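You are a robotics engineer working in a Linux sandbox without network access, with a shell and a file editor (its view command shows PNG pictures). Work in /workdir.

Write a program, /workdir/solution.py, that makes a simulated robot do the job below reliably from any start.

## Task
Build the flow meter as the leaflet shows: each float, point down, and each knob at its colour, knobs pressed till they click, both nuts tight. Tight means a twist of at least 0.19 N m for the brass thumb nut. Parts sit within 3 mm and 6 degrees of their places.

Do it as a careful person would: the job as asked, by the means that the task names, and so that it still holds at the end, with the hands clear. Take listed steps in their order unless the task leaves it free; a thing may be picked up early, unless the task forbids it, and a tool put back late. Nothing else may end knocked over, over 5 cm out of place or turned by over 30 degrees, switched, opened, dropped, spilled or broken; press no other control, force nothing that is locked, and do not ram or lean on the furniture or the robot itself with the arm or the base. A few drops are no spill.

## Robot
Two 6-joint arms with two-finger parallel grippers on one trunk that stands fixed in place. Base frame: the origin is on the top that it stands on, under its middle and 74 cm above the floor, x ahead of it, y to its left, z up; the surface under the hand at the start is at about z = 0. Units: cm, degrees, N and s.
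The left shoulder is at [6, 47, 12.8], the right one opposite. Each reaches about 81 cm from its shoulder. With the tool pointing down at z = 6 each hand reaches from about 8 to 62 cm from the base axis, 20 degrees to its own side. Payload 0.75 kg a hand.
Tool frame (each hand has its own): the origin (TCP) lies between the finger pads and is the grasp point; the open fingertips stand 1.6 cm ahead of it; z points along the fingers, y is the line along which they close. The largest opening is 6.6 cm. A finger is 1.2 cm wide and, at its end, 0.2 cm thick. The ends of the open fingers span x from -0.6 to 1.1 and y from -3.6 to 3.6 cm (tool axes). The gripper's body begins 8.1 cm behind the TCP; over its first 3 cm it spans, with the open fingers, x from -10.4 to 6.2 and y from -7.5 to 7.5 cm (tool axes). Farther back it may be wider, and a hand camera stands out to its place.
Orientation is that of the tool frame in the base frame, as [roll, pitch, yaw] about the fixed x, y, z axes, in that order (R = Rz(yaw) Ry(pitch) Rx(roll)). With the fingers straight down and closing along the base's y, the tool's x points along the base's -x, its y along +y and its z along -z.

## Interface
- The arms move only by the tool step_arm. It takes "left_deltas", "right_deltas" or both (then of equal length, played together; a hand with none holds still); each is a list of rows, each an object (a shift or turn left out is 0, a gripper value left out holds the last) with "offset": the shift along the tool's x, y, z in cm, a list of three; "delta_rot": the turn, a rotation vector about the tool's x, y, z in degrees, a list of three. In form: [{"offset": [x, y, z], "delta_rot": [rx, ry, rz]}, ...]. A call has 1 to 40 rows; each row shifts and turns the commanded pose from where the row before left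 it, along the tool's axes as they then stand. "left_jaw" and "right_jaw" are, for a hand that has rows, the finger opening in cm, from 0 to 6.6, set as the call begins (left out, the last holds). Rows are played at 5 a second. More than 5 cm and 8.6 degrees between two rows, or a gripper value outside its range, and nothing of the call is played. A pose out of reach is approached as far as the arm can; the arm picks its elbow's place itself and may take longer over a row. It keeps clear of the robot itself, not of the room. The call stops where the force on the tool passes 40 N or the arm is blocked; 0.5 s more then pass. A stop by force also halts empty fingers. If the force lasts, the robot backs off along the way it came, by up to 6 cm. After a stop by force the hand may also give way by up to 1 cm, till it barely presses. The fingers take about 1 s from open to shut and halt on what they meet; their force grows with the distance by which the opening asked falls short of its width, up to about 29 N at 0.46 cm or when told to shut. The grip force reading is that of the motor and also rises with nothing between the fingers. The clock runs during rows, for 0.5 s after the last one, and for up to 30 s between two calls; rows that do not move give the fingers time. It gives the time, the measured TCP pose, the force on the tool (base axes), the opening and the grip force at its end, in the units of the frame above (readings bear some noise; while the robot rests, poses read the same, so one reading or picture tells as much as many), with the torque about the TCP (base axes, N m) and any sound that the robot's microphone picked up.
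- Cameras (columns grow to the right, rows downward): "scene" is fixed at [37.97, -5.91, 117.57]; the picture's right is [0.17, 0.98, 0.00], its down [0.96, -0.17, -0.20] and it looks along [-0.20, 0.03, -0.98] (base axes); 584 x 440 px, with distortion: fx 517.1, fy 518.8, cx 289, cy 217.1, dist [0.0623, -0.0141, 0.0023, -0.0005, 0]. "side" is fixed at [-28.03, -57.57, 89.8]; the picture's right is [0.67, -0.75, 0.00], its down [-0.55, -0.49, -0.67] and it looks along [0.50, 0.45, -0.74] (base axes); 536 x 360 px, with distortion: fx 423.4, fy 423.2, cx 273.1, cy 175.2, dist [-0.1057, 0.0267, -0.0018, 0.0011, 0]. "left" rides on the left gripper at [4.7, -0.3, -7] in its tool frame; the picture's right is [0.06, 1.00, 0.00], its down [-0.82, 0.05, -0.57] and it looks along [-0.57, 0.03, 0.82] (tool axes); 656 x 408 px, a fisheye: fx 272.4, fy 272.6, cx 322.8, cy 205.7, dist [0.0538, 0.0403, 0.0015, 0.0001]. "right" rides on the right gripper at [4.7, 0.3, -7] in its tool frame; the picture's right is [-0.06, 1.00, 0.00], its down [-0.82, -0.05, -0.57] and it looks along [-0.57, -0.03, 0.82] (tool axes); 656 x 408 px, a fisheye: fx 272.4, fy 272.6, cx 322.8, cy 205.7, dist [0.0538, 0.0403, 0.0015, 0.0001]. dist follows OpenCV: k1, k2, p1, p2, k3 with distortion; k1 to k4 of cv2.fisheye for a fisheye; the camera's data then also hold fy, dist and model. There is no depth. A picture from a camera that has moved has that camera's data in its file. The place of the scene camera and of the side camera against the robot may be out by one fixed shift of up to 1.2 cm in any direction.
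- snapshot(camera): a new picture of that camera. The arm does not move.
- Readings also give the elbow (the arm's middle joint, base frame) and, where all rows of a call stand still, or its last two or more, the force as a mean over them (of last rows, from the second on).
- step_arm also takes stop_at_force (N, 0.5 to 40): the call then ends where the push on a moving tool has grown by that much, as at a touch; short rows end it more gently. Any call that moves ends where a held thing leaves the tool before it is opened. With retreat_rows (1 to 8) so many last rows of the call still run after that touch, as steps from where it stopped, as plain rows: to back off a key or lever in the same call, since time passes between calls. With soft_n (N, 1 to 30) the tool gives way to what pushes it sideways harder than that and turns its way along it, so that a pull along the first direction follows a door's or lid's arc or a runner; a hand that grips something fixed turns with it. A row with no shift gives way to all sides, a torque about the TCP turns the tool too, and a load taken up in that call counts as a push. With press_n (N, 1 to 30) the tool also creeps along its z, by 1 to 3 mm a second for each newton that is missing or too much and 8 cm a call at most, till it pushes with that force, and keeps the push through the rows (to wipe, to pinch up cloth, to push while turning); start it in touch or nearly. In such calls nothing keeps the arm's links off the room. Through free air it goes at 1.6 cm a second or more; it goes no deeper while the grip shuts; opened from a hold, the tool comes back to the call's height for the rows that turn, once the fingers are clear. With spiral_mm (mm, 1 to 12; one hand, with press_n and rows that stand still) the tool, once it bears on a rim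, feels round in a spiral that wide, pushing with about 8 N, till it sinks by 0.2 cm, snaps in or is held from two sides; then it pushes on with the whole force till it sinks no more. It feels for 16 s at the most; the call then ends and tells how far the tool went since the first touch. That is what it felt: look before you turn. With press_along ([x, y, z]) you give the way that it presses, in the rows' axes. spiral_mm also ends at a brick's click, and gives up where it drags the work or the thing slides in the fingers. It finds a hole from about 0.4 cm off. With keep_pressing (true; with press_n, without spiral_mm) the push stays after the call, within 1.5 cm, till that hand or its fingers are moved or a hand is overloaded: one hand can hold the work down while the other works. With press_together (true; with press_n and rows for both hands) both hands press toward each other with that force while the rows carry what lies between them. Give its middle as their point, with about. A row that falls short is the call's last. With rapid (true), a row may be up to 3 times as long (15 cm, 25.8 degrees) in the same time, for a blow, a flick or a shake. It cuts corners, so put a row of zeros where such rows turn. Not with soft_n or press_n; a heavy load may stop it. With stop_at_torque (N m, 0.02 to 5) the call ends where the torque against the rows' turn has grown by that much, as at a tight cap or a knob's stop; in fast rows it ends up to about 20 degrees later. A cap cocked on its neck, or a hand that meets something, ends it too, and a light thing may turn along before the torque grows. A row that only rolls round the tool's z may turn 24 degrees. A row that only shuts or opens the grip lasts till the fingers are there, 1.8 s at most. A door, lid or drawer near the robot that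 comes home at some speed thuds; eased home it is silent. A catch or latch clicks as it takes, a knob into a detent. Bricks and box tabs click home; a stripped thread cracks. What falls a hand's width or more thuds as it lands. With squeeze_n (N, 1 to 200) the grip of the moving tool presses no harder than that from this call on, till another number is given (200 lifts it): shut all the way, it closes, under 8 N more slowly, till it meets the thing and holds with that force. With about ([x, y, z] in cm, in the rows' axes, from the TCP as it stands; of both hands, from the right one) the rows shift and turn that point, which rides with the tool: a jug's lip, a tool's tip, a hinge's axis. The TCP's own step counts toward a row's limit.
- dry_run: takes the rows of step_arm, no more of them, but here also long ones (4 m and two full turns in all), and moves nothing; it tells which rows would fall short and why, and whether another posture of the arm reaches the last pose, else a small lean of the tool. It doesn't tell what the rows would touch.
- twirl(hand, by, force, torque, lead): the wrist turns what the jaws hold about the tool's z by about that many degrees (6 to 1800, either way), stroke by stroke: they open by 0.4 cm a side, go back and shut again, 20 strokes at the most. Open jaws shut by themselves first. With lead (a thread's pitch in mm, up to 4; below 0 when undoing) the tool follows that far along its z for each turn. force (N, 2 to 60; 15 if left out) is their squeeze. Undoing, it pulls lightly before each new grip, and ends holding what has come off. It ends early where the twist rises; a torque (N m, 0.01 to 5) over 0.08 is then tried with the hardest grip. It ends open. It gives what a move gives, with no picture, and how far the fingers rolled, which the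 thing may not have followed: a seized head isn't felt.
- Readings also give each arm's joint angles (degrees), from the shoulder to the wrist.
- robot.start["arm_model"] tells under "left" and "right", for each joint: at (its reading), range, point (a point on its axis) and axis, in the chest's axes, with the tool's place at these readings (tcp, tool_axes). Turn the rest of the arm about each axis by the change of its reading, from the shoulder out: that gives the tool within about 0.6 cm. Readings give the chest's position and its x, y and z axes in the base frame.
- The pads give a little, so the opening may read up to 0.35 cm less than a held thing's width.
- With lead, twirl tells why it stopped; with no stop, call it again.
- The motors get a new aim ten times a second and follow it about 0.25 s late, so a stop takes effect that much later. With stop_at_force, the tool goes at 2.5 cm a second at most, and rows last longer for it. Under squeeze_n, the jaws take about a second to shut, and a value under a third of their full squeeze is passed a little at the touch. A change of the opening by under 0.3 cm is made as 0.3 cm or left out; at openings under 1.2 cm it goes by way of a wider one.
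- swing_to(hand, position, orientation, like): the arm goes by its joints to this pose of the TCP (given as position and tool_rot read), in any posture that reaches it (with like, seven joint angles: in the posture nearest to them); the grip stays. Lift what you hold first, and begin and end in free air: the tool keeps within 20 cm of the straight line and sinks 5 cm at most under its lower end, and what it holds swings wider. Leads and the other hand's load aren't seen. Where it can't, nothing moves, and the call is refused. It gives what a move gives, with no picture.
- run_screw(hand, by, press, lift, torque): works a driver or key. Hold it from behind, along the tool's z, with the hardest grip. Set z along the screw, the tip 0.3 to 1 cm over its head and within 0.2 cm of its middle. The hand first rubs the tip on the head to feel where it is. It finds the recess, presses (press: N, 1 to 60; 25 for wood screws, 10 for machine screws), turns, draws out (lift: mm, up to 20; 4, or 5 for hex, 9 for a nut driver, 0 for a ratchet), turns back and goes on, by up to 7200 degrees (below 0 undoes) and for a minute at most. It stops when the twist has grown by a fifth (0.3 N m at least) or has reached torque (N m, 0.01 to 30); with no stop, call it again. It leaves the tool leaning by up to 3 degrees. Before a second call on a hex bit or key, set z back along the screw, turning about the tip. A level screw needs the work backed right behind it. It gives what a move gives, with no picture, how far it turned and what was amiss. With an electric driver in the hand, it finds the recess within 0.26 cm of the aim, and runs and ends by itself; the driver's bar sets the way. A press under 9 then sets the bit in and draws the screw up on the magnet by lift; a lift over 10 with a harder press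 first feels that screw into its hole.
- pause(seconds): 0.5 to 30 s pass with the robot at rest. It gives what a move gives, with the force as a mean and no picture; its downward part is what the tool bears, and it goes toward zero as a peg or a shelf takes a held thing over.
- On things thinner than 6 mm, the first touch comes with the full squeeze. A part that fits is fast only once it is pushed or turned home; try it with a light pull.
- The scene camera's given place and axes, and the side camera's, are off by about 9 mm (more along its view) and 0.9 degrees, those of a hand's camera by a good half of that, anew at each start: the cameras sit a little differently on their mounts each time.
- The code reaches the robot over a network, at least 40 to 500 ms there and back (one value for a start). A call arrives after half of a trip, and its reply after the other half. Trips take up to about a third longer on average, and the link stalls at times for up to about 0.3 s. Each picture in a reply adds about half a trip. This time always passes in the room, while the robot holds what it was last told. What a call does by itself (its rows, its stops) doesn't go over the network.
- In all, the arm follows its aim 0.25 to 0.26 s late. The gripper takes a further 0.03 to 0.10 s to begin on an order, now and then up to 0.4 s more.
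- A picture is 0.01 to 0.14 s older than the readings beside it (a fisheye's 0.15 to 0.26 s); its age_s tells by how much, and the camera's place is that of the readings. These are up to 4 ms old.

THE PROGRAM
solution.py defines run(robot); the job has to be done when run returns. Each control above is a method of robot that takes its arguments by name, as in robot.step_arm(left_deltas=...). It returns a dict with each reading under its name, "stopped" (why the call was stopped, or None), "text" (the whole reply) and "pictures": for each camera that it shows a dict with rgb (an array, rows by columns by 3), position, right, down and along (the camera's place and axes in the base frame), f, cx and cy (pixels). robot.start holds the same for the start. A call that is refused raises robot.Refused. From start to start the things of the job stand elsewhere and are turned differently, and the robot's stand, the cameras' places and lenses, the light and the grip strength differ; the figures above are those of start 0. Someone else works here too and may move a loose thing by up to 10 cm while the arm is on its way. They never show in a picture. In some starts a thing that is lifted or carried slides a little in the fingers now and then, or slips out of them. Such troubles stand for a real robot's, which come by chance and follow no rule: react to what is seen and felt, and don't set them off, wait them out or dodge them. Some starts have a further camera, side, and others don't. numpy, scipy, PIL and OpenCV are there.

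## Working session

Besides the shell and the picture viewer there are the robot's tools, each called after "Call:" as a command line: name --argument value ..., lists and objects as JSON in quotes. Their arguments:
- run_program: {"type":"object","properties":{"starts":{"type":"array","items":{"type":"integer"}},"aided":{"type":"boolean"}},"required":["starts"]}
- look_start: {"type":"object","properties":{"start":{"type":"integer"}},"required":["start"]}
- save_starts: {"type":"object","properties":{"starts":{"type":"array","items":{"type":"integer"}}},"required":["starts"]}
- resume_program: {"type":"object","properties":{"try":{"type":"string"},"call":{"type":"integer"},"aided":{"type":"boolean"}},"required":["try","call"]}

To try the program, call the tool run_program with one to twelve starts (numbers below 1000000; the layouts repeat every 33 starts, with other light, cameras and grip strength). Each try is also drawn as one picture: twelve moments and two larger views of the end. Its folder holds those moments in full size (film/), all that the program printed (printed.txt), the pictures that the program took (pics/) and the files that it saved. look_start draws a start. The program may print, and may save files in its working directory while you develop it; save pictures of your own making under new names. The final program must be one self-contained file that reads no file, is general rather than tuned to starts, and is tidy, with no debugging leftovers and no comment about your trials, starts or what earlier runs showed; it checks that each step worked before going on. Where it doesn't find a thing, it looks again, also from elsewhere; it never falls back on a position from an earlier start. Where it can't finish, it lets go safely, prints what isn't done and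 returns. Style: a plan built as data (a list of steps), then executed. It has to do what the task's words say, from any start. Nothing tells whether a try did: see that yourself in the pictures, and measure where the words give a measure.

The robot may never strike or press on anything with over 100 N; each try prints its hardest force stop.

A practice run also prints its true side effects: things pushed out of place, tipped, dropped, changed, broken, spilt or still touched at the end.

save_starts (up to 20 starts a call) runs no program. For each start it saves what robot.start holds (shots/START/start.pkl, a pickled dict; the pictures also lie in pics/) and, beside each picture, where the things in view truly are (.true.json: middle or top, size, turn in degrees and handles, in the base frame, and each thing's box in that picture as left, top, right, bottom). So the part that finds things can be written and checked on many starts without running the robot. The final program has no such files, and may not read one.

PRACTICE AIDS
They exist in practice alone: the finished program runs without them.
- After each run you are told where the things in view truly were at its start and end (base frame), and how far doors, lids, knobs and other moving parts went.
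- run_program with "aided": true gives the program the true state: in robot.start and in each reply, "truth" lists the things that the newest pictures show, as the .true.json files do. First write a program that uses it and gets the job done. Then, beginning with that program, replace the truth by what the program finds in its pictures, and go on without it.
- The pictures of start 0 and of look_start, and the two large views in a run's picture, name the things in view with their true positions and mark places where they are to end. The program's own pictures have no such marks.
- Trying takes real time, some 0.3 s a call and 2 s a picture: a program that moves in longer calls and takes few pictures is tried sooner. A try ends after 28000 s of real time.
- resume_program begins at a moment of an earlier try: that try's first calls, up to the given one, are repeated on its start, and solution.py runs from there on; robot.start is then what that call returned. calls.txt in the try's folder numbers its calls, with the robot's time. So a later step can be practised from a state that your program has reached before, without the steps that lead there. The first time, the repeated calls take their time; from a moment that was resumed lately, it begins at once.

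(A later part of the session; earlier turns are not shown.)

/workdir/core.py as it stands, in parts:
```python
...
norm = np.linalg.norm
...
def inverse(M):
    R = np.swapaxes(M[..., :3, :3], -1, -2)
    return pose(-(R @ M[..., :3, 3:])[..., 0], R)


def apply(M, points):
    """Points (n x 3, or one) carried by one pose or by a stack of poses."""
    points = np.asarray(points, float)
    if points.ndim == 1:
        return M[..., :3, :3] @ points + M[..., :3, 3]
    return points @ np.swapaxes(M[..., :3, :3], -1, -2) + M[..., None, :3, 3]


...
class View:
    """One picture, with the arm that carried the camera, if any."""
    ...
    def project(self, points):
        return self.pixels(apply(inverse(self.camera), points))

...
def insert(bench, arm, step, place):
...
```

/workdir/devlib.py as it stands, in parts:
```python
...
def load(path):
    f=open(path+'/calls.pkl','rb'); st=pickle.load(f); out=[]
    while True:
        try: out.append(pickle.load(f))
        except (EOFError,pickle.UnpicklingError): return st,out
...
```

Call:
run_program --starts '[330,331,332,333,334,335,336,337,338,339,340,341]'

```text
start 330: the program ran to its end; ended at 1564 s after 963 calls; force stops 0; side effects: none; picture: runs/037_start330/film.png
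truly, at the start (base frame, cm): flow tube middle [42.6, 31.1, 5.1], turned -87.0 degrees; red float middle [37.1, 25.3, 2.6], turned -87.0 degrees; outlet stopper middle [44.4, -9.7, 2.3], turned -124.0 degrees; flow tube middle [42.8, 25.6, 5.1], turned -87.0 degrees; yellow float middle [29.6, 16.3, 1.1], turned 28.0 degrees; outlet stopper middle [38.6, 0.1, 2.3], turned 101.0 degrees; flow tube middle [43.1, 20.1, 5.1], turned -87.0 degrees; blue float middle [28.8, 37.0, 1.1], turned -122.0 degrees; outlet stopper middle [23.2, -2.4, 2.3], turned 104.0 degrees; spacer sleeve middle [41.0, -19.9, 4.9], turned -109.0 degrees; spacer sleeve middle [35.4, -36.6, 4.9], turned -109.0 degrees; backing plate middle [41.8, -29.5, 5.3], turned -109.0 degrees; head bar middle [9.6, -15.2, 0.8], turned 134.0 degrees; red valve knob middle [10.0, 13.8, 0.9], turned 45.0 degrees; yellow valve knob middle [37.6, 42.4, 0.9], turned -62.0 degrees; blue valve knob middle [20.6, 31.7, 0.9], turned 165.0 degrees
truly, at the end (base frame, cm): flow tube middle [32.0, 0.0, 6.5], turned -120.0 degrees; red float middle [32.0, 4.7, 3.1], turned -101.0 degrees; outlet stopper middle [32.0, 4.6, 12.4], turned -109.0 degrees; flow tube middle [32.0, 4.6, 6.5], turned -120.0 degrees; yellow float middle [32.0, 0.0, 3.1], turned -5.0 degrees; outlet stopper middle [32.0, -4.6, 12.4], turned -170.0 degrees; flow tube middle [32.0, -4.6, 6.5], turned -105.0 degrees; blue float middle [31.9, -4.6, 3.1], turned -146.0 degrees; outlet stopper middle [32.0, 0.0, 12.4], turned 134.0 degrees; spacer sleeve middle [32.0, 8.6, 7.7], turned -98.0 degrees; spacer sleeve middle [32.0, -8.6, 7.7], turned -78.0 degrees; backing plate middle [33.6, 0.0, 7.1], turned -90.0 degrees; head bar middle [32.0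, 0.0, 12.7], turned 90.0 degrees; red valve knob middle [27.8, 4.6, 3.8], turned 4.0 degrees; yellow valve knob middle [27.8, 0.0, 3.8], turned -137.0 degrees; blue valve knob middle [27.8, -4.6, 3.8], turned 135.0 degrees
red knob: the red knob is not where it was

start 331: the program ran to its end; ended at 1589 s after 959 calls; force stops 0; side effects: none; picture: runs/037_start331/film.png
truly, at the start (base frame, cm): flow tube middle [40.1, 39.2, 5.1], turned -93.0 degrees; red float middle [34.0, 34.0, 2.6], turned -93.0 degrees; outlet stopper middle [43.3, -12.6, 2.3], turned 5.0 degrees; flow tube middle [39.8, 33.7, 5.1], turned -93.0 degrees; yellow float middle [32.9, 22.6, 1.1], turned 107.0 degrees; outlet stopper middle [19.1, -33.0, 2.3], turned -70.0 degrees; flow tube middle [39.6, 28.2, 5.1], turned -93.0 degrees; blue float middle [31.4, 38.2, 1.1], turned -73.0 degrees; outlet stopper middle [16.4, -12.3, 2.3], turned -49.0 degrees; spacer sleeve middle [33.0, -12.3, 4.9], turned -84.0 degrees; spacer sleeve middle [34.7, -29.8, 4.9], turned -84.0 degrees; backing plate middle [37.7, -20.7, 5.3], turned -84.0 degrees; head bar middle [23.3, -10.6, 0.8], turned -86.0 degrees; red valve knob middle [12.6, 12.5, 0.9], turned -51.0 degrees; yellow valve knob middle [24.5, 49.6, 0.9], turned 32.0 degrees; blue valve knob middle [21.3, 32.3, 0.9], turned -152.0 degrees
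truly, at the end (base frame, cm): flow tube middle [32.0, 10.0, 6.5], turned -135.0 degrees; red float middle [32.1, 14.6, 3.1], turned -99.0 degrees; outlet stopper middle [32.0, 10.0, 12.4], turned -54.0 degrees; flow tube middle [32.0, 5.4, 6.5], turned -136.0 degrees; yellow float middle [32.0, 10.1, 3.1], turned 69.0 degrees; outlet stopper middle [32.0, 5.4, 12.4], turned -100.0 degrees; flow tube middle [32.0, 14.6, 6.5], turned -104.0 degrees; blue float middle [32.0, 5.4, 3.1], turned -135.0 degrees; outlet stopper middle [32.0, 14.6, 12.4], turned -19.0 degrees; spacer sleeve middle [32.0, 18.6, 7.7], turned -66.0 degrees; spacer sleeve middle [32.0, 1.4, 7.7], turned -48.0 degrees; backing plate middle [33.8, 10.0, 7.1], turned -90.0 degrees; head bar middle [32.0, 10.0, 12.7], turned -90.0 degrees; red valve knob middle [27.8, 14.6, 3.8], turned -67.0 degrees; yellow valve knob middle [27.8, 10.0, 3.8], turned 3.0 degrees; blue valve knob middle [27.8, 5.4, 3.8], turned -125.0 degrees

start 332: the program ran to its end; ended at 1457 s after 907 calls; force stops 0; side effects: none; picture: runs/037_start332/film.png
truly, at the start (base frame, cm): flow tube middle [41.4, 39.6, 5.1], turned -103.0 degrees; red float middle [24.2, 38.6, 1.1], turned -45.0 degrees; outlet stopper middle [41.6, -3.5, 2.3], turned -11.0 degrees; flow tube middle [40.2, 34.2, 5.1], turned -103.0 degrees; yellow float middle [39.0, 25.4, 1.1], turned 108.0 degrees; outlet stopper middle [16.9, -23.5, 2.3], turned 6.0 degrees; flow tube middle [39.0, 28.9, 5.1], turned -103.0 degrees; blue float middle [36.3, 48.2, 1.1], turned 25.0 degrees; outlet stopper middle [34.7, -31.6, 2.3], turned -28.0 degrees; spacer sleeve middle [36.4, -7.6, 4.9], turned -81.0 degrees;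 spacer sleeve middle [39.3, -25.0, 4.9], turned -81.0 degrees; backing plate middle [41.6, -15.7, 5.3], turned -81.0 degrees; head bar middle [11.2, 2.3, 0.8], turned -109.0 degrees; red valve knob middle [6.0, 22.0, 0.9], turned 32.0 degrees; yellow valve knob middle [30.5, 48.5, 0.9], turned -86.0 degrees; blue valve knob middle [15.3, 34.7, 0.9], turned 114.0 degrees
truly, at the end (base frame, cm): flow tube middle [32.0, 14.6, 6.5], turned -135.0 degrees; red float middle [32.0, 14.6, 3.1], turned -33.0 degrees; outlet stopper middle [32.0, 14.6, 12.4], turned 19.0 degrees; flow tube middle [32.0, 5.4, 6.5], turned -135.0 degrees; outlet stopper middle [32.0, 5.4, 12.4], turned 6.0 degrees; flow tube middle [32.0, 10.0, 6.5], turned -135.0 degrees; blue float middle [32.0, 5.4, 3.1], turned -1.0 degrees; outlet stopper middle [32.0, 10.0, 12.4], turned 17.0 degrees; spacer sleeve middle [32.0, 18.6, 7.7], turned -93.0 degrees; spacer sleeve middle [32.0, 1.4, 7.7], turned -53.0 degrees; backing plate middle [33.8, 10.1, 7.1], turned -90.0 degrees; head bar middle [32.0, 10.0, 12.7], turned -90.0 degrees; red valve knob middle [27.8, 14.6, 3.8], turned 32.0 degrees; yellow valve knob middle [27.8, 10.0, 3.8], turned -176.0 degrees; blue valve knob middle [27.8, 5.4, 3.8], turned 39.0 degrees; brass thumb nut middle [32.0, 18.6, 14.2], turned -166.0 degrees

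start 333: the program ran to its end; ended at 1559 s after 965 calls; force stops 0; side effects: none; picture: runs/037_start333/film.png
truly, at the start (base frame, cm): flow tube middle [40.8, 34.9, 5.1], turned -76.0 degrees; red float middle [26.4, 25.4, 1.1], turned -14.0 degrees; outlet stopper middle [18.6, -40.6, 1.1], turned 156.0 degrees; flow tube middle [42.2, 29.6, 5.1], turned -76.0 degrees; yellow float middle [30.6, 16.2, 1.1], turned -141.0 degrees; outlet stopper middle [32.0, -51.0, 2.3], turned -32.0 degrees; flow tube middle [43.6, 24.3, 5.1], turned -76.0 degrees; blue float middle [26.3, 33.8, 1.1], turned -157.0 degrees; outlet stopper middle [19.7, -11.1, 2.3], turned 77.0 degrees; spacer sleeve middle [36.9, -18.8, 4.9], turned -101.0 degrees; spacer sleeve middle [33.4, -36.0, 4.9], turned -101.0 degrees; backing plate middle [38.9, -28.2, 5.3], turned -101.0 degrees; head bar middle [7.6, -22.6, 0.8], turned -58.0 degrees; red valve knob middle [15.3, 4.9, 0.9], turned 4.0 degrees; yellow valve knob middle [1.7, 20.6, 0.9], turned -93.0 degrees; blue valve knob middle [24.2, 14.4, 0.9], turned 134.0 degrees
truly, at the end (base frame, cm): flow tube middle [32.0, 0.0, 6.5], turned -120.0 degrees; red float middle [32.0, 4.6, 3.1], turned 8.0 degrees; outlet stopper middle [32.0, -4.6, 12.4], turned 64.0 degrees; flow tube middle [32.0, -4.6, 6.5], turned -105.0 degrees; yellow float middle [32.0, 0.1, 3.1], turned -165.0 degrees; outlet stopper middle [32.0, 0.0, 12.4], turned 43.0 degrees; flow tube middle [32.0, 4.6, 6.5], turned -105.0 degrees; blue float middle [32.0, -4.6, 3.1], turned 162.0 degrees; outlet stopper middle [32.0, 4.6, 12.4], turned 89.0 degrees; spacer sleeve middle [32.0, -8.6, 7.7], turned -96.0 degrees; spacer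 sleeve middle [32.0, 8.6, 7.7], turned -53.0 degrees; backing plate middle [33.8, 0.1, 7.1], turned -90.0 degrees; head bar middle [32.0, 0.1, 12.7], turned -90.0 degrees; red valve knob middle [27.8, 4.6, 3.8], turned -11.0 degrees; yellow valve knob middle [27.8, 0.0, 3.8], turned -79.0 degrees; blue valve knob middle [27.8, -4.6, 3.8], turned 133.0 degrees

start 334: the program ran to its end; ended at 2019 s after 1098 calls; force stops 0; side effects: none; picture: runs/037_start334/film.png
truly, at the start (base frame, cm): flow tube middle [41.0, 31.4, 5.1], turned -86.0 degrees; red float middle [35.6, 25.6, 2.6], turned -86.0 degrees; outlet stopper middle [29.4, 11.0, 2.9], turned 115.0 degrees; flow tube middle [41.4, 25.9, 5.1], turned -86.0 degrees; yellow float middle [24.6, 24.3, 1.1], turned -89.0 degrees; outlet stopper middle [28.1, -10.3, 2.9], turned 77.0 degrees; flow tube middle [41.7, 20.5, 5.1], turned -86.0 degrees; blue float middle [24.9, 33.8, 1.1], turned 63.0 degrees; outlet stopper middle [40.8, -44.8, 2.3], turned 40.0 degrees; spacer sleeve middle [36.4, -18.1, 4.9], turned -91.0 degrees; spacer sleeve middle [36.2, -35.7, 4.9], turned -91.0 degrees; backing plate middle [40.1, -26.9, 5.3], turned -91.0 degrees; head bar middle [11.7, -25.2, 0.8], turned 122.0 degrees; red valve knob middle [28.4, 17.6, 0.9], turned -27.0 degrees; yellow valve knob middle [34.1, 41.8, 0.9], turned 109.0 degrees; blue valve knob middle [8.5, 12.9, 0.9], turned -78.0 degrees
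truly, at the end (base frame, cm): flow tube middle [32.0, 4.6, 6.5], turned -120.0 degrees; outlet stopper middle [32.0, -4.6, 12.4], turned 160.0 degrees; flow tube middle [32.0, -4.6, 6.5], turned -120.0 degrees; yellow float middle [32.0, 0.0, 3.1], turned -82.0 degrees; outlet stopper middle [32.0, 0.0, 12.4], turned -117.0 degrees; flow tube middle [32.0, 0.0, 6.5], turned -104.0 degrees; blue float middle [32.1, -4.6, 3.1], turned 38.0 degrees; outlet stopper middle [32.0, 4.6, 12.4], turned 100.0 degrees; spacer sleeve middle [32.0, 8.6, 7.7], turned -79.0 degrees; spacer sleeve middle [32.0, -8.6, 7.7], turned -52.0 degrees; backing plate middle [33.8, 0.0, 7.1], turned -90.0 degrees; head bar middle [32.0, 0.0, 12.7], turned 90.0 degrees; red valve knob middle [27.8, 4.6, 3.8], turned -86.0 degrees; yellow valve knob middle [27.8, 0.0, 3.8], turned 35.0 degrees; blue valve knob middle [27.8, -4.6, 3.8], turned -152.0 degrees; brass thumb nut middle [32.0, -8.6, 14.2], turned -140.0 degrees
nut: the nut is not where it was

start 335: the program ran to its end; ended at 1474 s after 886 calls; force stops 0; side effects: none; picture: runs/037_start335/film.png
truly, at the start (base frame, cm): flow tube middle [35.8, 36.5, 5.1], turned -90.0 degrees; red float middle [40.4, 32.6, 1.1], turned -27.0 degrees; outlet stopper middle [38.6, -41.3, 2.3], turned 121.0 degrees; flow tube middle [35.8, 31.0, 5.1], turned -90.0 degrees; yellow float middle [30.0, 25.5, 2.6], turned -90.0 degrees; outlet stopper middle [31.6, -35.8, 2.3], turned 59.0 degrees; flow tube middle [35.8, 25.5, 5.1], turned -90.0 degrees; blue float middle [35.0, 42.3, 1.1], turned -169.0 degrees; outlet stopper middle [42.3, 1.1, 2.3], turned -18.0 degrees; spacer sleeve middle [33.2,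 -11.7, 4.9], turned -102.0 degrees; spacer sleeve middle [29.6, -28.9, 4.9], turned -102.0 degrees; backing plate middle [35.1, -21.1, 5.3], turned -102.0 degrees; head bar middle [14.7, 1.0, 0.8], turned -47.0 degrees; red valve knob middle [24.5, 22.8, 0.9], turned 50.0 degrees; yellow valve knob middle [19.9, 36.4, 0.9], turned -49.0 degrees; blue valve knob middle [14.0, 25.3, 0.9], turned 58.0 degrees
truly, at the end (base frame, cm): flow tube middle [32.0, 5.0, 6.5], turned -136.0 degrees; red float middle [31.9, 9.6, 3.1], turned -40.0 degrees; outlet stopper middle [32.0, 0.4, 12.4], turned -149.0 degrees; flow tube middle [32.0, 9.6, 6.5], turned -118.0 degrees; yellow float middle [31.9, 5.0, 3.1], turned -113.0 degrees; outlet stopper middle [32.0, 5.0, 12.4], turned 90.0 degrees; flow tube middle [32.0, 0.4, 6.5], turned -120.0 degrees; blue float middle [32.0, 0.4, 3.1], turned -178.0 degrees; outlet stopper middle [32.0, 9.6, 12.4], turned -31.0 degrees; spacer sleeve middle [32.0, 13.6, 7.7], turned -105.0 degrees; spacer sleeve middle [32.0, -3.6, 7.7], turned -77.0 degrees; backing plate middle [33.8, 5.0, 7.1], turned -90.0 degrees; head bar middle [32.0, 5.0, 12.7], turned -90.0 degrees; red valve knob middle [27.8, 9.6, 3.8], turned -10.0 degrees; yellow valve knob middle [27.8, 5.0, 3.8], turned -138.0 degrees; blue valve knob middle [27.8, 0.4, 3.8], turned 120.0 degrees

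start 336: the program ran to its end; ended at 1524 s after 866 calls; force stops 0; side effects: none; picture: runs/037_start336/film.png
truly, at the start (base frame, cm): flow tube middle [38.8, 29.4, 5.1], turned -76.0 degrees; red float middle [24.1, 17.2, 1.1], turned -36.0 degrees; outlet stopper middle [10.9, -2.4, 2.3], turned 40.0 degrees; flow tube middle [40.1, 24.1, 5.1], turned -76.0 degrees; yellow float middle [28.4, 10.2, 1.1], turned 81.0 degrees; outlet stopper middle [26.7, -42.0, 2.3], turned -170.0 degrees; flow tube middle [41.4, 18.7, 5.1], turned -76.0 degrees; blue float middle [27.9, 32.1, 1.1], turned -33.0 degrees; outlet stopper middle [27.2, -47.7, 2.3], turned -128.0 degrees; spacer sleeve middle [41.3, -23.0, 4.9], turned -108.0 degrees; spacer sleeve middle [35.9, -39.8, 4.9], turned -108.0 degrees; backing plate middle [42.2, -32.5, 5.3], turned -108.0 degrees; head bar middle [15.0, -13.4, 0.8], turned -75.0 degrees; red valve knob middle [17.5, 12.3, 0.9], turned 127.0 degrees; yellow valve knob middle [18.8, 16.7, 0.9], turned -99.0 degrees; blue valve knob middle [10.7, 17.0, 0.9], turned 41.0 degrees
truly, at the end (base frame, cm): flow tube middle [32.0, -5.0, 6.5], turned -105.0 degrees; red float middle [32.0, -0.5, 3.1], turned -39.0 degrees; outlet stopper middle [32.0, -9.6, 12.4], turned -20.0 degrees; flow tube middle [32.0, -0.4, 6.5], turned -105.0 degrees; yellow float middle [32.0, -5.0, 3.1], turned 57.0 degrees; outlet stopper middle [32.0, -0.4, 12.4], turned -126.0 degrees; flow tube middle [32.0, -9.6, 6.5], turned -105.0 degrees; blue float middle [32.0, -9.6, 3.1], turned -45.0 degrees; outlet stopper middle [32.0, -5.0, 12.4], turned -68.0 degrees; spacer sleeve middle [32.0, -13.6, 7.7], turned -75.0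 degrees; spacer sleeve middle [32.0, 3.6, 7.7], turned -56.0 degrees; backing plate middle [33.8, -5.0, 7.1], turned -90.0 degrees; head bar middle [32.0, -5.0, 12.7], turned -90.0 degrees; red valve knob middle [27.8, -0.4, 3.8], turned 111.0 degrees; yellow valve knob middle [27.8, -5.0, 3.8], turned -129.0 degrees; blue valve knob middle [27.8, -9.6, 3.8], turned 41.0 degrees

start 337: the program ran to its end; ended at 1632 s after 1054 calls; force stops 0; side effects: none; picture: runs/037_start337/film.png
truly, at the start (base frame, cm): flow tube middle [41.3, 38.5, 5.1], turned -81.0 degrees; red float middle [36.4, 32.1, 2.6], turned -81.0 degrees; outlet stopper middle [24.0, 7.9, 2.3], turned 1.0 degrees; flow tube middle [42.2, 33.1, 5.1], turned -81.0 degrees; yellow float middle [23.2, 25.8, 1.1], turned 9.0 degrees; outlet stopper middle [13.8, -3.9, 2.3], turned 116.0 degrees; flow tube middle [43.0, 27.6, 5.1], turned -81.0 degrees; blue float middle [26.0, 42.3, 1.1], turned 28.0 degrees; outlet stopper middle [23.7, -1.1, 2.3], turned 51.0 degrees; spacer sleeve middle [33.4, -10.7, 4.9], turned -77.0 degrees; spacer sleeve middle [37.3, -27.8, 4.9], turned -77.0 degrees; backing plate middle [39.1, -18.4, 5.3], turned -77.0 degrees; head bar middle [6.8, -13.9, 0.8], turned 4.0 degrees; red valve knob middle [21.8, 16.8, 0.9], turned -138.0 degrees; yellow valve knob middle [29.8, 35.1, 0.9], turned -15.0 degrees; blue valve knob middle [18.0, 30.3, 0.9], turned 137.0 degrees
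truly, at the end (base frame, cm): flow tube middle [32.0, 5.4, 6.5], turned -120.0 degrees; red float middle [32.1, 14.6, 3.1], turned -78.0 degrees; outlet stopper middle [32.0, 5.4, 12.4], turned 120.0 degrees; flow tube middle [32.0, 14.6, 6.5], turned -105.0 degrees; yellow float middle [32.0, 10.1, 3.1], turned 125.0 degrees; outlet stopper middle [32.0, 14.6, 12.4], turned 146.0 degrees; flow tube middle [32.0, 10.0, 6.5], turned -120.0 degrees; blue float middle [32.0, 5.3, 3.1], turned 15.0 degrees; outlet stopper middle [32.0, 10.1, 12.4], turned 5.0 degrees; spacer sleeve middle [32.0, 18.6, 7.7], turned -67.0 degrees; spacer sleeve middle [32.0, 1.4, 7.7], turned -53.0 degrees; backing plate middle [33.8, 10.1, 7.1], turned -90.0 degrees; head bar middle [32.0, 10.0, 12.7], turned 90.0 degrees; red valve knob middle [27.8, 14.6, 3.8], turned -141.0 degrees; yellow valve knob middle [27.8, 10.0, 3.8], turned -16.0 degrees; blue valve knob middle [27.8, 5.4, 3.8], turned 107.0 degrees
red knob: the red knob is not where it was

start 338: the program ran to its end; ended at 1421 s after 868 calls; force stops 0; side effects: none; picture: runs/037_start338/film.png
truly, at the start (base frame, cm): flow tube middle [24.9, 30.5, 5.1], turned -86.0 degrees; red float middle [19.5, 24.6, 2.6], turned -86.0 degrees; outlet stopper middle [7.2, -12.9, 2.3], turned 20.0 degrees; flow tube middle [25.3, 25.1, 5.1], turned -86.0 degrees; yellow float middle [15.9, 11.6, 1.7], turned -171.0 degrees; outlet stopper middle [30.7, -9.9, 2.3], turned 56.0 degrees; flow tube middle [25.7, 19.6, 5.1], turned -86.0 degrees; blue float middle [16.3, 32.2, 1.1], turned 43.0 degrees; outlet stopper middle [22.3, -42.8, 2.3], turned -174.0 degrees; spacer sleeve middle [25.2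, -17.4, 4.9], turned -82.0 degrees; spacer sleeve middle [27.6, -34.8, 4.9], turned -82.0 degrees; backing plate middle [30.1, -25.6, 5.3], turned -82.0 degrees; head bar middle [6.6, -28.5, 0.8], turned 103.0 degrees; red valve knob middle [4.8, 15.3, 0.9], turned -156.0 degrees; yellow valve knob middle [0.1, 25.7, 0.9], turned -151.0 degrees; blue valve knob middle [10.0, 28.1, 0.9], turned -164.0 degrees
truly, at the end (base frame, cm): flow tube middle [22.0, 4.6, 6.5], turned -120.0 degrees; red float middle [22.0, 4.6, 3.1], turned -111.0 degrees; outlet stopper middle [22.0, 4.6, 12.4], turned 6.0 degrees; flow tube middle [22.0, -4.6, 6.5], turned -105.0 degrees; yellow float middle [22.0, 0.1, 3.1], turned -84.0 degrees; outlet stopper middle [22.0, 0.0, 12.4], turned 71.0 degrees; flow tube middle [22.0, 0.0, 6.5], turned -105.0 degrees; blue float middle [22.0, -4.6, 3.1], turned 30.0 degrees; outlet stopper middle [22.0, -4.6, 12.4], turned -114.0 degrees; spacer sleeve middle [22.0, 8.6, 7.7], turned -58.0 degrees; spacer sleeve middle [22.0, -8.6, 7.7], turned -55.0 degrees; backing plate middle [23.8, 0.0, 7.1], turned -90.0 degrees; head bar middle [22.0, 0.0, 12.7], turned 90.0 degrees; red valve knob middle [17.8, 4.6, 3.8], turned -155.0 degrees; yellow valve knob middle [17.8, 0.0, 3.8], turned -135.0 degrees; blue valve knob middle [17.8, -4.6, 3.8], turned -163.0 degrees

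start 339: the program ran to its end; ended at 1505 s after 931 calls; force stops 0; side effects: none; picture: runs/037_start339/film.png
truly, at the start (base frame, cm): flow tube middle [38.0, 38.9, 5.1], turned -101.0 degrees; red float middle [39.8, 31.6, 1.1], turned 95.0 degrees; outlet stopper middle [20.5, -30.8, 2.3], turned 154.0 degrees; flow tube middle [36.9, 33.5, 5.1], turned -101.0 degrees; yellow float middle [38.0, 23.8, 1.1], turned 47.0 degrees; outlet stopper middle [38.6, -33.8, 2.3], turned -149.0 degrees; flow tube middle [35.9, 28.1, 5.1], turned -101.0 degrees; blue float middle [41.3, 39.8, 1.1], turned -8.0 degrees; outlet stopper middle [27.6, -20.2, 2.3], turned 33.0 degrees; spacer sleeve middle [38.2, -10.4, 4.9], turned -86.0 degrees; spacer sleeve middle [39.4, -28.0, 4.9], turned -86.0 degrees; backing plate middle [42.6, -18.9, 5.3], turned -86.0 degrees; head bar middle [12.0, -26.5, 0.8], turned -93.0 degrees; red valve knob middle [16.3, 21.9, 0.9], turned 49.0 degrees; yellow valve knob middle [21.6, 34.9, 0.9], turned -90.0 degrees; blue valve knob middle [24.1, 41.8, 0.9], turned -78.0 degrees
truly, at the end (base frame, cm): red float middle [32.0, 14.6, 3.1], turned -110.0 degrees; outlet stopper middle [32.0, 14.6, 12.4], turned -146.0 degrees; flow tube middle [32.0, 14.6, 6.5], turned -120.0 degrees; outlet stopper middle [32.0, 5.4, 12.4], turned -118.0 degrees; outlet stopper middle [32.0, 10.0, 12.4], turned 31.0 degrees; spacer sleeve middle [32.0, 18.6, 7.7], turned -67.0 degrees; spacer sleeve middle [32.0, 1.4, 7.7], turned -55.0 degrees; backing plate middle [33.8, 10.0, 7.1], turned -90.0 degrees; head bar middle [32.0, 10.0, 12.7], turned -90.0 degrees; red valve knob middle [27.8, 14.6, 3.8], turned 34.0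 degrees; brass thumb nut middle [32.0, 18.6, 14.2], turned 125.0 degrees; brass thumb nut middle [32.0, 1.4, 14.2], turned -115.0 degrees; flow tube holder middle [33.9, 34.1, 1.1], turned -100.0 degrees; outlet holder middle [38.6, -19.2, 1.1], turned -86.0 degrees

start 340: the program ran to its end; ended at 1863 s after 1060 calls; force stops 0; side effects: none; picture: runs/037_start340/film.png
truly, at the start (base frame, cm): flow tube middle [36.1, 45.6, 5.1], turned -97.0 degrees; red float middle [29.7, 40.9, 2.6], turned -97.0 degrees; outlet stopper middle [33.5, 12.2, 2.3], turned -50.0 degrees; flow tube middle [35.4, 40.2, 5.1], turned -97.0 degrees; yellow float middle [19.1, 26.1, 1.1], turned -70.0 degrees; outlet stopper middle [22.7, -33.0, 2.3], turned 175.0 degrees; flow tube middle [34.7, 34.7, 5.1], turned -97.0 degrees; blue float middle [30.3, 46.4, 2.6], turned -97.0 degrees; outlet stopper middle [18.7, -23.9, 2.3], turned -180.0 degrees; spacer sleeve middle [36.2, 0.7, 4.9], turned -101.0 degrees; spacer sleeve middle [32.7, -16.6, 4.9], turned -101.0 degrees; backing plate middle [38.2, -8.7, 5.3], turned -101.0 degrees; head bar middle [15.1, -12.9, 0.8], turned 21.0 degrees; red valve knob middle [10.5, 23.4, 0.9], turned -151.0 degrees; yellow valve knob middle [20.5, 48.8, 0.9], turned -3.0 degrees; blue valve knob middle [25.3, 28.5, 0.9], turned 165.0 degrees
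truly, at the end (base frame, cm): flow tube middle [27.0, 15.0, 6.5], turned -150.0 degrees; red float middle [26.9, 19.5, 3.1], turned -127.0 degrees; outlet stopper middle [27.0, 19.6, 12.4], turned -111.0 degrees; flow tube middle [27.0, 10.4, 6.5], turned -150.0 degrees; yellow float middle [27.0, 15.0, 3.1], turned -59.0 degrees; outlet stopper middle [27.0, 10.4, 12.4], turned 177.0 degrees; flow tube middle [27.0, 19.6, 6.5], turned -135.0 degrees; blue float middle [27.1, 10.4, 3.1], turned -129.0 degrees; outlet stopper middle [27.0, 15.0, 12.4], turned -74.0 degrees; spacer sleeve middle [27.0, 23.6, 7.7], turned -90.0 degrees; spacer sleeve middle [27.0, 6.4, 7.7], turned -82.0 degrees; backing plate middle [28.8, 15.0, 7.1], turned 90.0 degrees; head bar middle [27.0, 15.0, 12.7], turned 90.0 degrees; red valve knob middle [22.8, 19.6, 3.8], turned -151.0 degrees; yellow valve knob middle [22.8, 15.0, 3.8], turned -107.0 degrees; blue valve knob middle [22.8, 10.4, 3.8], turned -55.0 degrees
backing plate: the backing plate does not sit in its place

start 341: the program ran to its end; ended at 1823 s after 1088 calls; force stops 0; side effects: none; picture: runs/037_start341/film.png
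truly, at the start (base frame, cm): flow tube middle [35.8, 41.5, 5.1], turned -90.0 degrees; red float middle [25.5, 35.2, 1.1], turned -45.0 degrees; outlet stopper middle [15.0, 1.5, 2.3], turned -135.0 degrees; flow tube middle [35.8, 36.0, 5.1], turned -90.0 degrees; yellow float middle [40.9, 32.6, 1.1], turned -19.0 degrees; outlet stopper middle [24.4, -22.0, 2.3], turned 14.0 degrees; flow tube middle [35.8, 30.5, 5.1], turned -90.0 degrees; blue float middle [28.1, 49.5, 1.1], turned 115.0 degrees; outlet stopper middle [35.9, -38.3, 2.3], turned -135.0 degrees; spacer sleeve middle [41.1, -5.6, 4.9], turned -104.0 degrees; spacer sleeve middle [36.9, -22.7, 4.9], turned -104.0 degrees; backing plate middle [42.7, -15.1, 5.3], turned -104.0 degrees; head bar middle [8.2, -20.7, 0.8], turned 78.0 degrees; red valve knob middle [26.9, 24.4, 0.9], turned -114.0 degrees; yellow valve knob middle [24.1, 48.0, 0.9], turned -101.0 degrees; blue valve knob middle [16.2, 32.7, 0.9], turned -59.0 degrees
truly, at the end (base frame, cm): outlet stopper middle [32.0, 14.6, 12.4], turned -105.0 degrees; outlet stopper middle [32.0, 5.4, 12.4], turned 30.0 degrees; flow tube middle [32.0, 14.6, 6.5], turned -105.0 degrees; outlet stopper middle [32.0, 10.0, 12.4], turned -75.0 degrees; spacer sleeve middle [32.0, 18.6, 7.7], turned -90.0 degrees; spacer sleeve middle [32.0, 1.4, 7.7], turned -77.0 degrees; backing plate middle [33.8, 10.1, 7.1], turned -90.0 degrees; head bar middle [32.0, 10.0, 12.7], turned -90.0 degrees; red valve knob middle [27.8, 14.6, 3.8], turned -114.0 degrees; yellow valve knob middle [27.8, 10.0, 3.8], turned -130.0 degrees; blue valve knob middle [27.8, 5.4, 3.8], turned -44.0 degrees; brass thumb nut middle [32.0, 18.6, 14.2], turned -62.0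 degrees; brass thumb nut middle [32.0, 1.4, 14.2], turned -5.0 degrees; flow tube holder middle [32.6, 36.1, 1.1], turned -89.0 degrees
red float: the red float is not where it was
head bar: the left arm stopped: stopped in row 6 (left hand): the held thing left the tool; the commanded pose is now the measured one
```

```bash
cd /workdir && ls runs/037_start339 runs/037_start339/film; ls runs/037_start339/pics | tail -8; tail -5 runs/037_start339/calls.txt | cut -c1-250; cat runs/037_start339/printed.txt | head; cat tmp/mont.py
```

```text
runs/037_start339:
calls.txt
film
film.png
pics
printed.txt
solution.py

runs/037_start339/film:
00_0s.png
01_43s.png
02_109s.png
03_165s.png
04_251s.png
05_352s.png
06_542s.png
07_744s.png
08_918s.png
09_1074s.png
10_1327s.png
11_1505s.png
898_right.json
898_right.png
902_left.json
902_left.png
983_left.json
983_left.png
987_left.json
987_left.png
927 1494.7 s pause
928 1494.8 s snapshot
929 1495.9 s step_arm
930 1504.3 s step_arm
931 1505.2 s step_arm
import cv2, sys, numpy as np
# usage: mont.py out cols scale files...
out=sys.argv[1]; cols=int(sys.argv[2]); sc=float(sys.argv[3]); fs=sys.argv[4:]
ims=[]
for f in fs:
    crop=None
    if ':' in f:
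        f,c=f.split(':'); crop=list(map(int,c.split(',')))
    im=cv2.imread(f)
    if crop: im=im[crop[1]:crop[3],crop[0]:crop[2]]
    im=cv2.resize(im,None,fx=sc,fy=sc,interpolation=cv2.INTER_CUBIC if sc>1 else cv2.INTER_AREA)
    cv2.putText(im,f.split('/')[-1][:-4],(3,14),0,0.5,(0,255,255),1)
    ims.append(im)
H=max(i.shape[0] for i in ims); W=max(i.shape[1] for i in ims)
ims=[cv2.copyMakeBorder(i,0,H-i.shape[0],0,W-i.shape[1],0) for i in ims]
while len(ims)%cols: ims.append(np.zeros_like(ims[0]))
cv2.imwrite(out,np.vstack([np.hstack(ims[i:i+cols]) for i in range(0,len(ims),cols)]))
```

View /workdir/runs/037_start339/film.png

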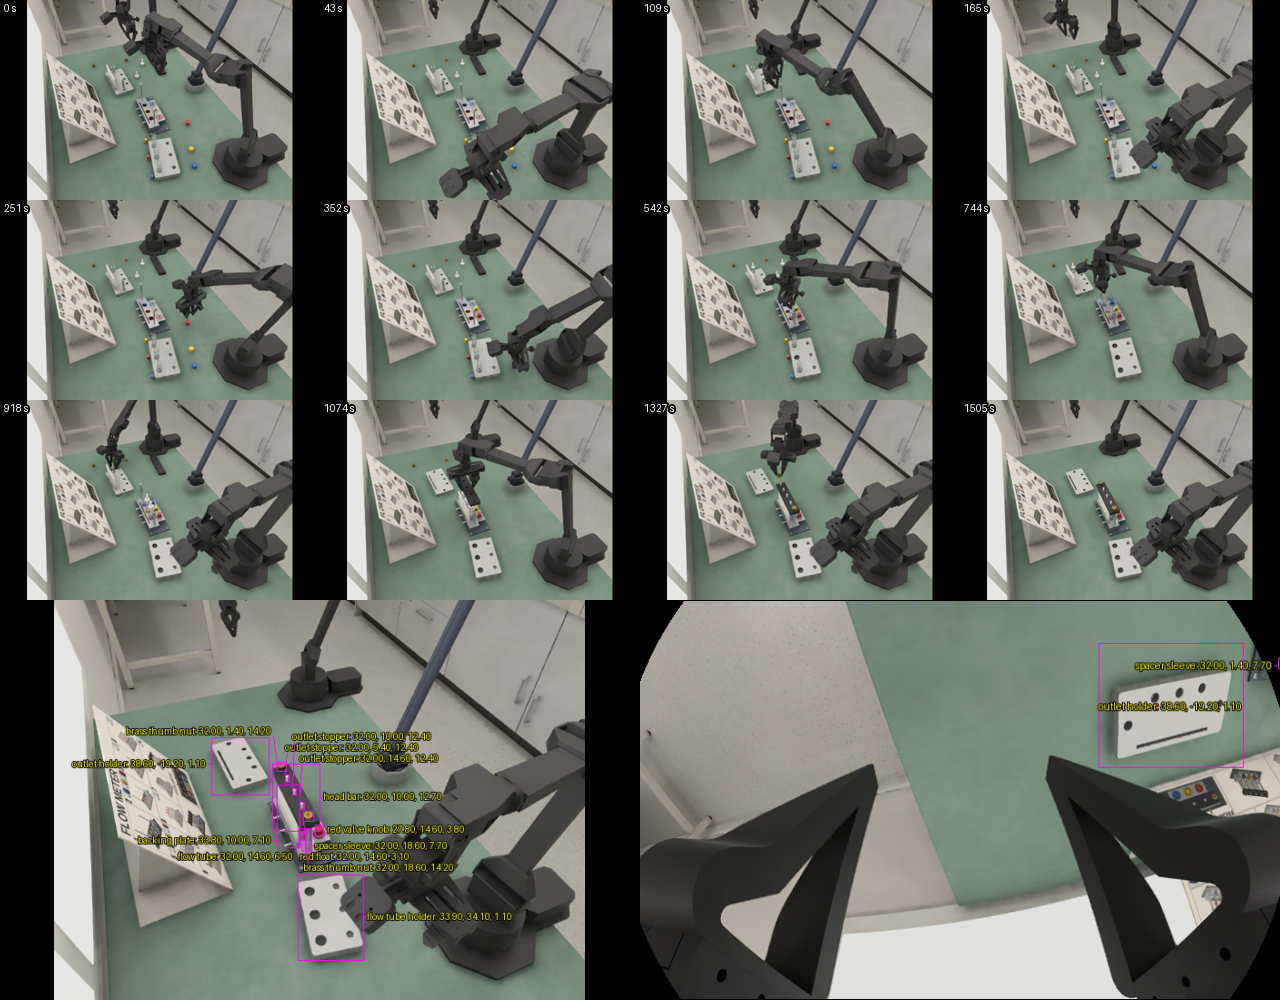

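```bash
cd /workdir && cat > tmp/ends.py <<'EOF'
import sys,glob,subprocess,re
run=sys.argv[1]; back=int(sys.argv[2]) if len(sys.argv)>2 else 1
import cv2,numpy as np
ims=[]
for r in sorted(glob.glob('runs/%s_*'%run)):
    p=sorted(glob.glob(r+'/pics/*.png'),key=lambda f:int(re.match(r'\d+',f.split('/')[-1]).group()))[-back]
    im=cv2.imread(p)[:, 60:-60]; cv2.putText(im,r[-3:]+' '+p.split('/')[-1][:-4],(5,400),0,0.6,(0,255,255),2); ims.append(im)
while len(ims)%3: ims.append(0*ims[0])
cv2.imwrite('tmp/o%d.png'%back,np.vstack([np.hstack(ims[i:i+3]) for i in range(0,len(ims),3)]))
EOF
python3 tmp/ends.py 037 1; python3 tmp/ends.py 037 2
```

```text
(no output)
```

View /workdir/tmp/o1.png

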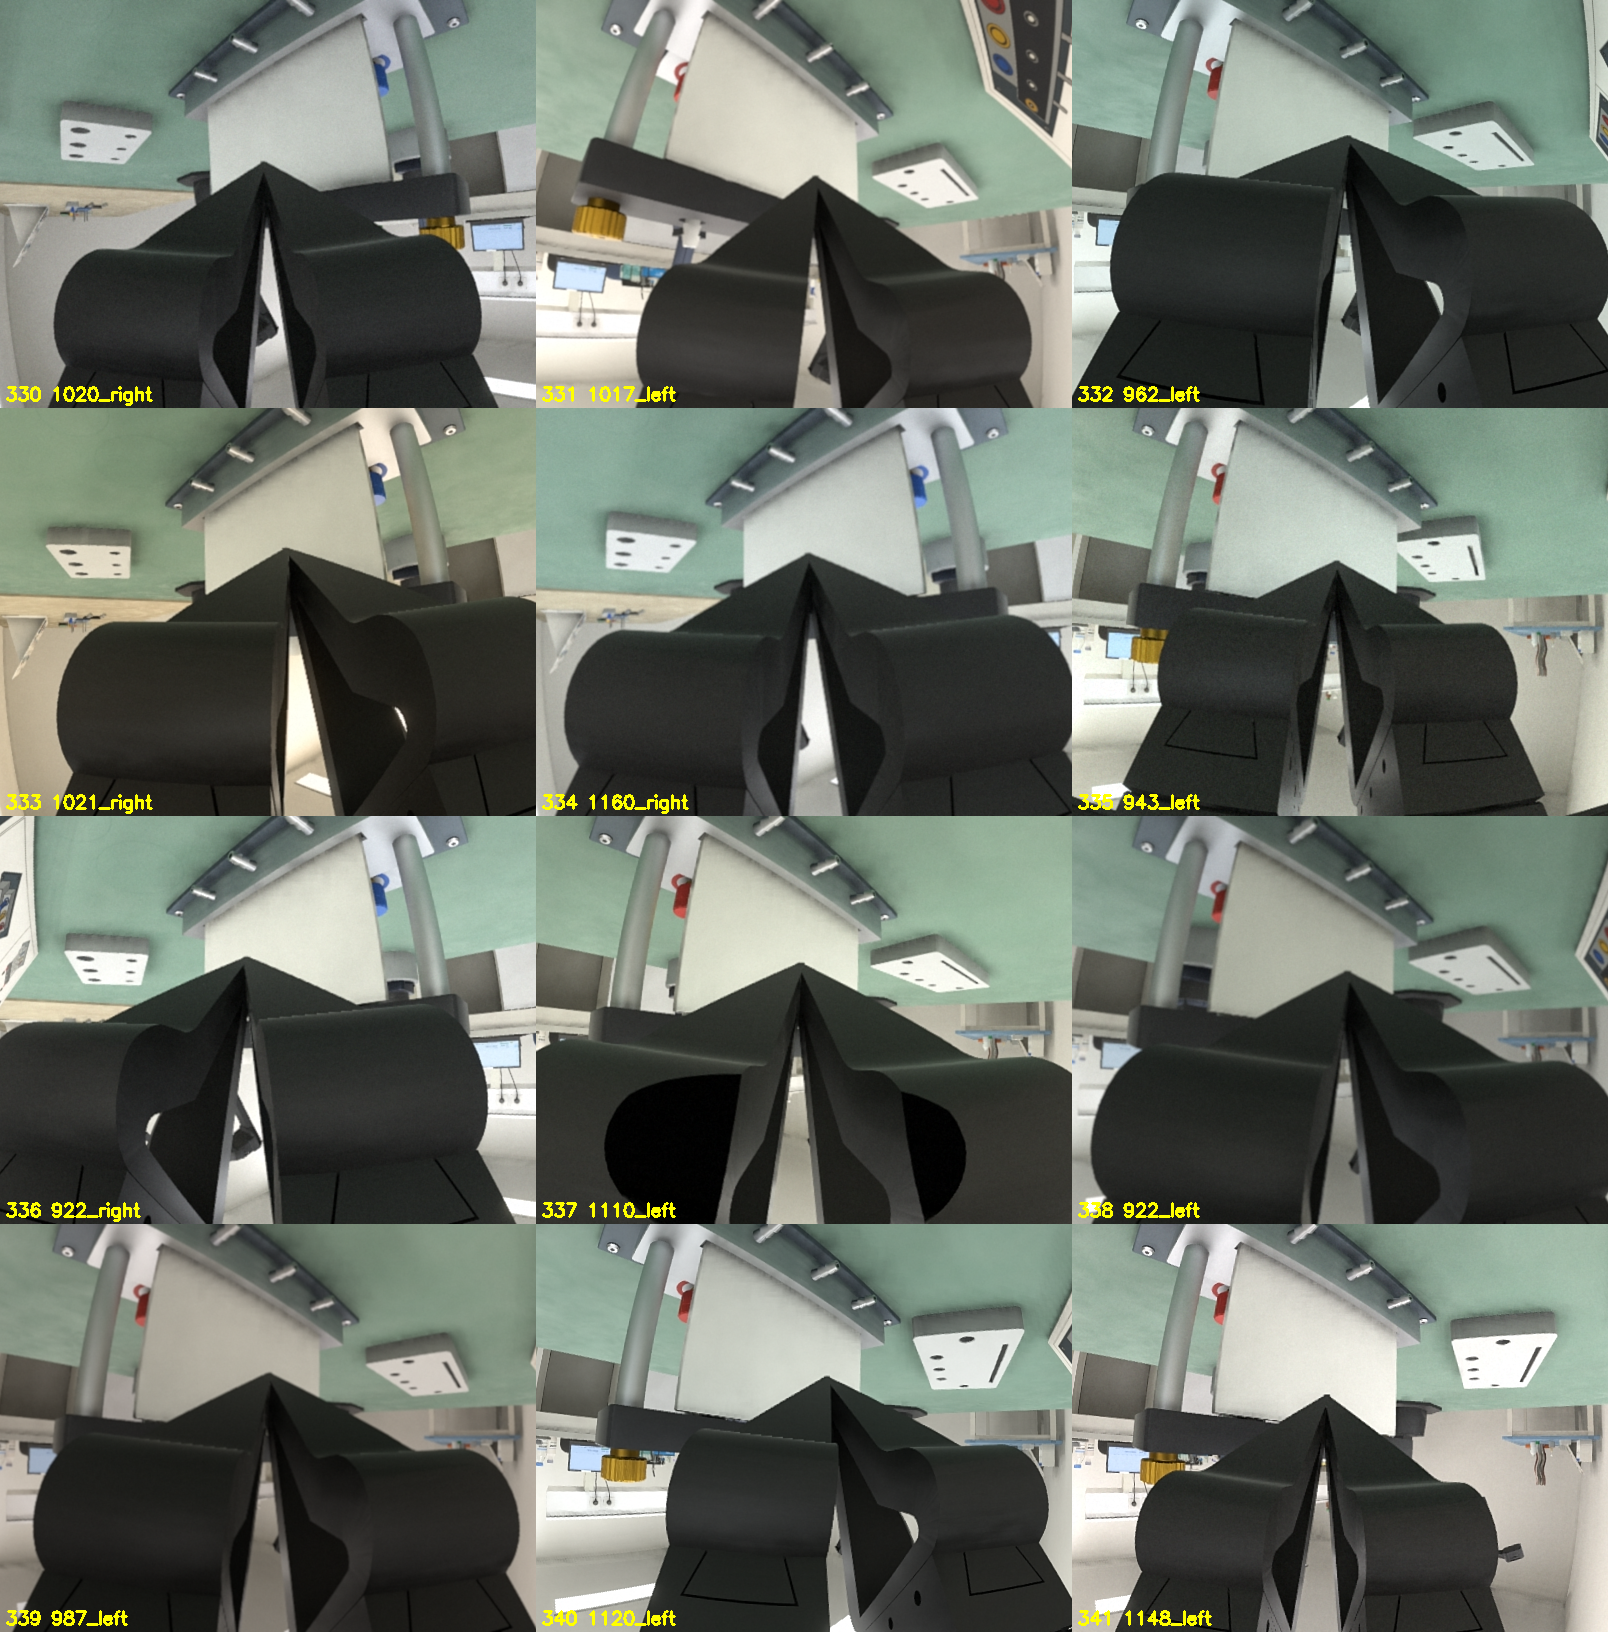

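```bash
cd /workdir && cat > tmp/ends2.py <<'EOF'
import sys,glob,re,json,cv2,numpy as np
sys.path.insert(0,'/workdir')
import core
POS={(32,0):[0,3,4,14,17,22,28,30],(32,10):[1,2,7,9,11,12,15,18,19,21,24,25,31,32],(32,5):[5,26],(32,-5):[6],(22,0):[8],(27,15):[10],(27,5):[13],(27,10):[16],(22,5):[20],(32,-10):[23],(27,0):[27],(32,15):[29]}
M={k:p for p,ks in POS.items() for k in ks}
def pics(r):
    for p in sorted(glob.glob(r+'/pics/*.png'),key=lambda f:int(re.match(r'\d+',f.split('/')[-1]).group())):
        if p.endswith(('left.png','right.png')):
            d=json.load(open(p[:-4]+'.json')); d['rgb']=np.zeros((408,656,3),np.uint8); yield p,core.View(d)
def crop(p,v,pt,half,size,label):
    im=cv2.imread(p); u=v.project(pt); far=np.linalg.norm(v.given[:3,3]-pt); h=max(int(272*half/far),25)
    up=v.project(pt+[0,0,1])-u; ang=np.degrees(np.arctan2(up[0],-up[1])) if half>4 else 0
    A=cv2.getRotationMatrix2D(tuple(map(float,u)),ang,size/2/h); A[:,2]+=np.array([size/2]*2)-u
    o=cv2.warpAffine(im,A,(size,size),flags=cv2.INTER_CUBIC); cv2.putText(o,label,(3,14),0,0.45,(0,255,255),1); return o
mode=sys.argv[2]; ims=[]
for r in sorted(glob.glob('runs/%s_*'%sys.argv[1])):
    k=int(r.split('start')[1])
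    if sys.argv[3:] and str(k) not in sys.argv[3:]: continue
    m=np.array([*M[k%33],0.]); L=list(pics(r))
    if mode=='front':
        pt=m+[0,0,4.5]; c=[]
        for i,(p,v) in enumerate(L):
            d=v.given[:3,3]-pt; loc=core.apply(core.inverse(v.given),pt); u=v.project(pt)
            if d[0]<-0.45*np.linalg.norm(d) and loc[2]>0 and 90<u[0]<560 and 25<u[1]<215 and np.linalg.norm(d)<40: c.append((p,v))
        for p,v in c[-3:]: ims.append(crop(p,v,pt,9,380,'%d %s/%s'%(k,p.split('/')[-1][:-4],L[-1][0].split('/')[-1][:4])))
    else:
        for y in (8.6,-8.6):
            pt=m+[0,y,14.2]; c=[(p,v) for p,v in L if np.linalg.norm(v.given[:3,3]-pt)<16 and np.linalg.norm(core.apply(v.given,[0,0,0])[:2]-pt[:2])<7 and v.given[2,2]<-0.7]
            p,v=c[-1]; ims.append(crop(p,v,pt,3,200,'%d %s'%(k,p.split('/')[-1][:-4])))
n=3 if mode=='front' else 6
while len(ims)%n: ims.append(0*ims[0])
cv2.imwrite('tmp/o_%s.png'%mode,np.vstack([np.hstack(ims[i:i+n]) for i in range(0,len(ims),n)]))
EOF
python3 tmp/ends2.py 037 front 332 334 339 341; python3 tmp/ends2.py 037 nuts
```

```text
(no output)
```

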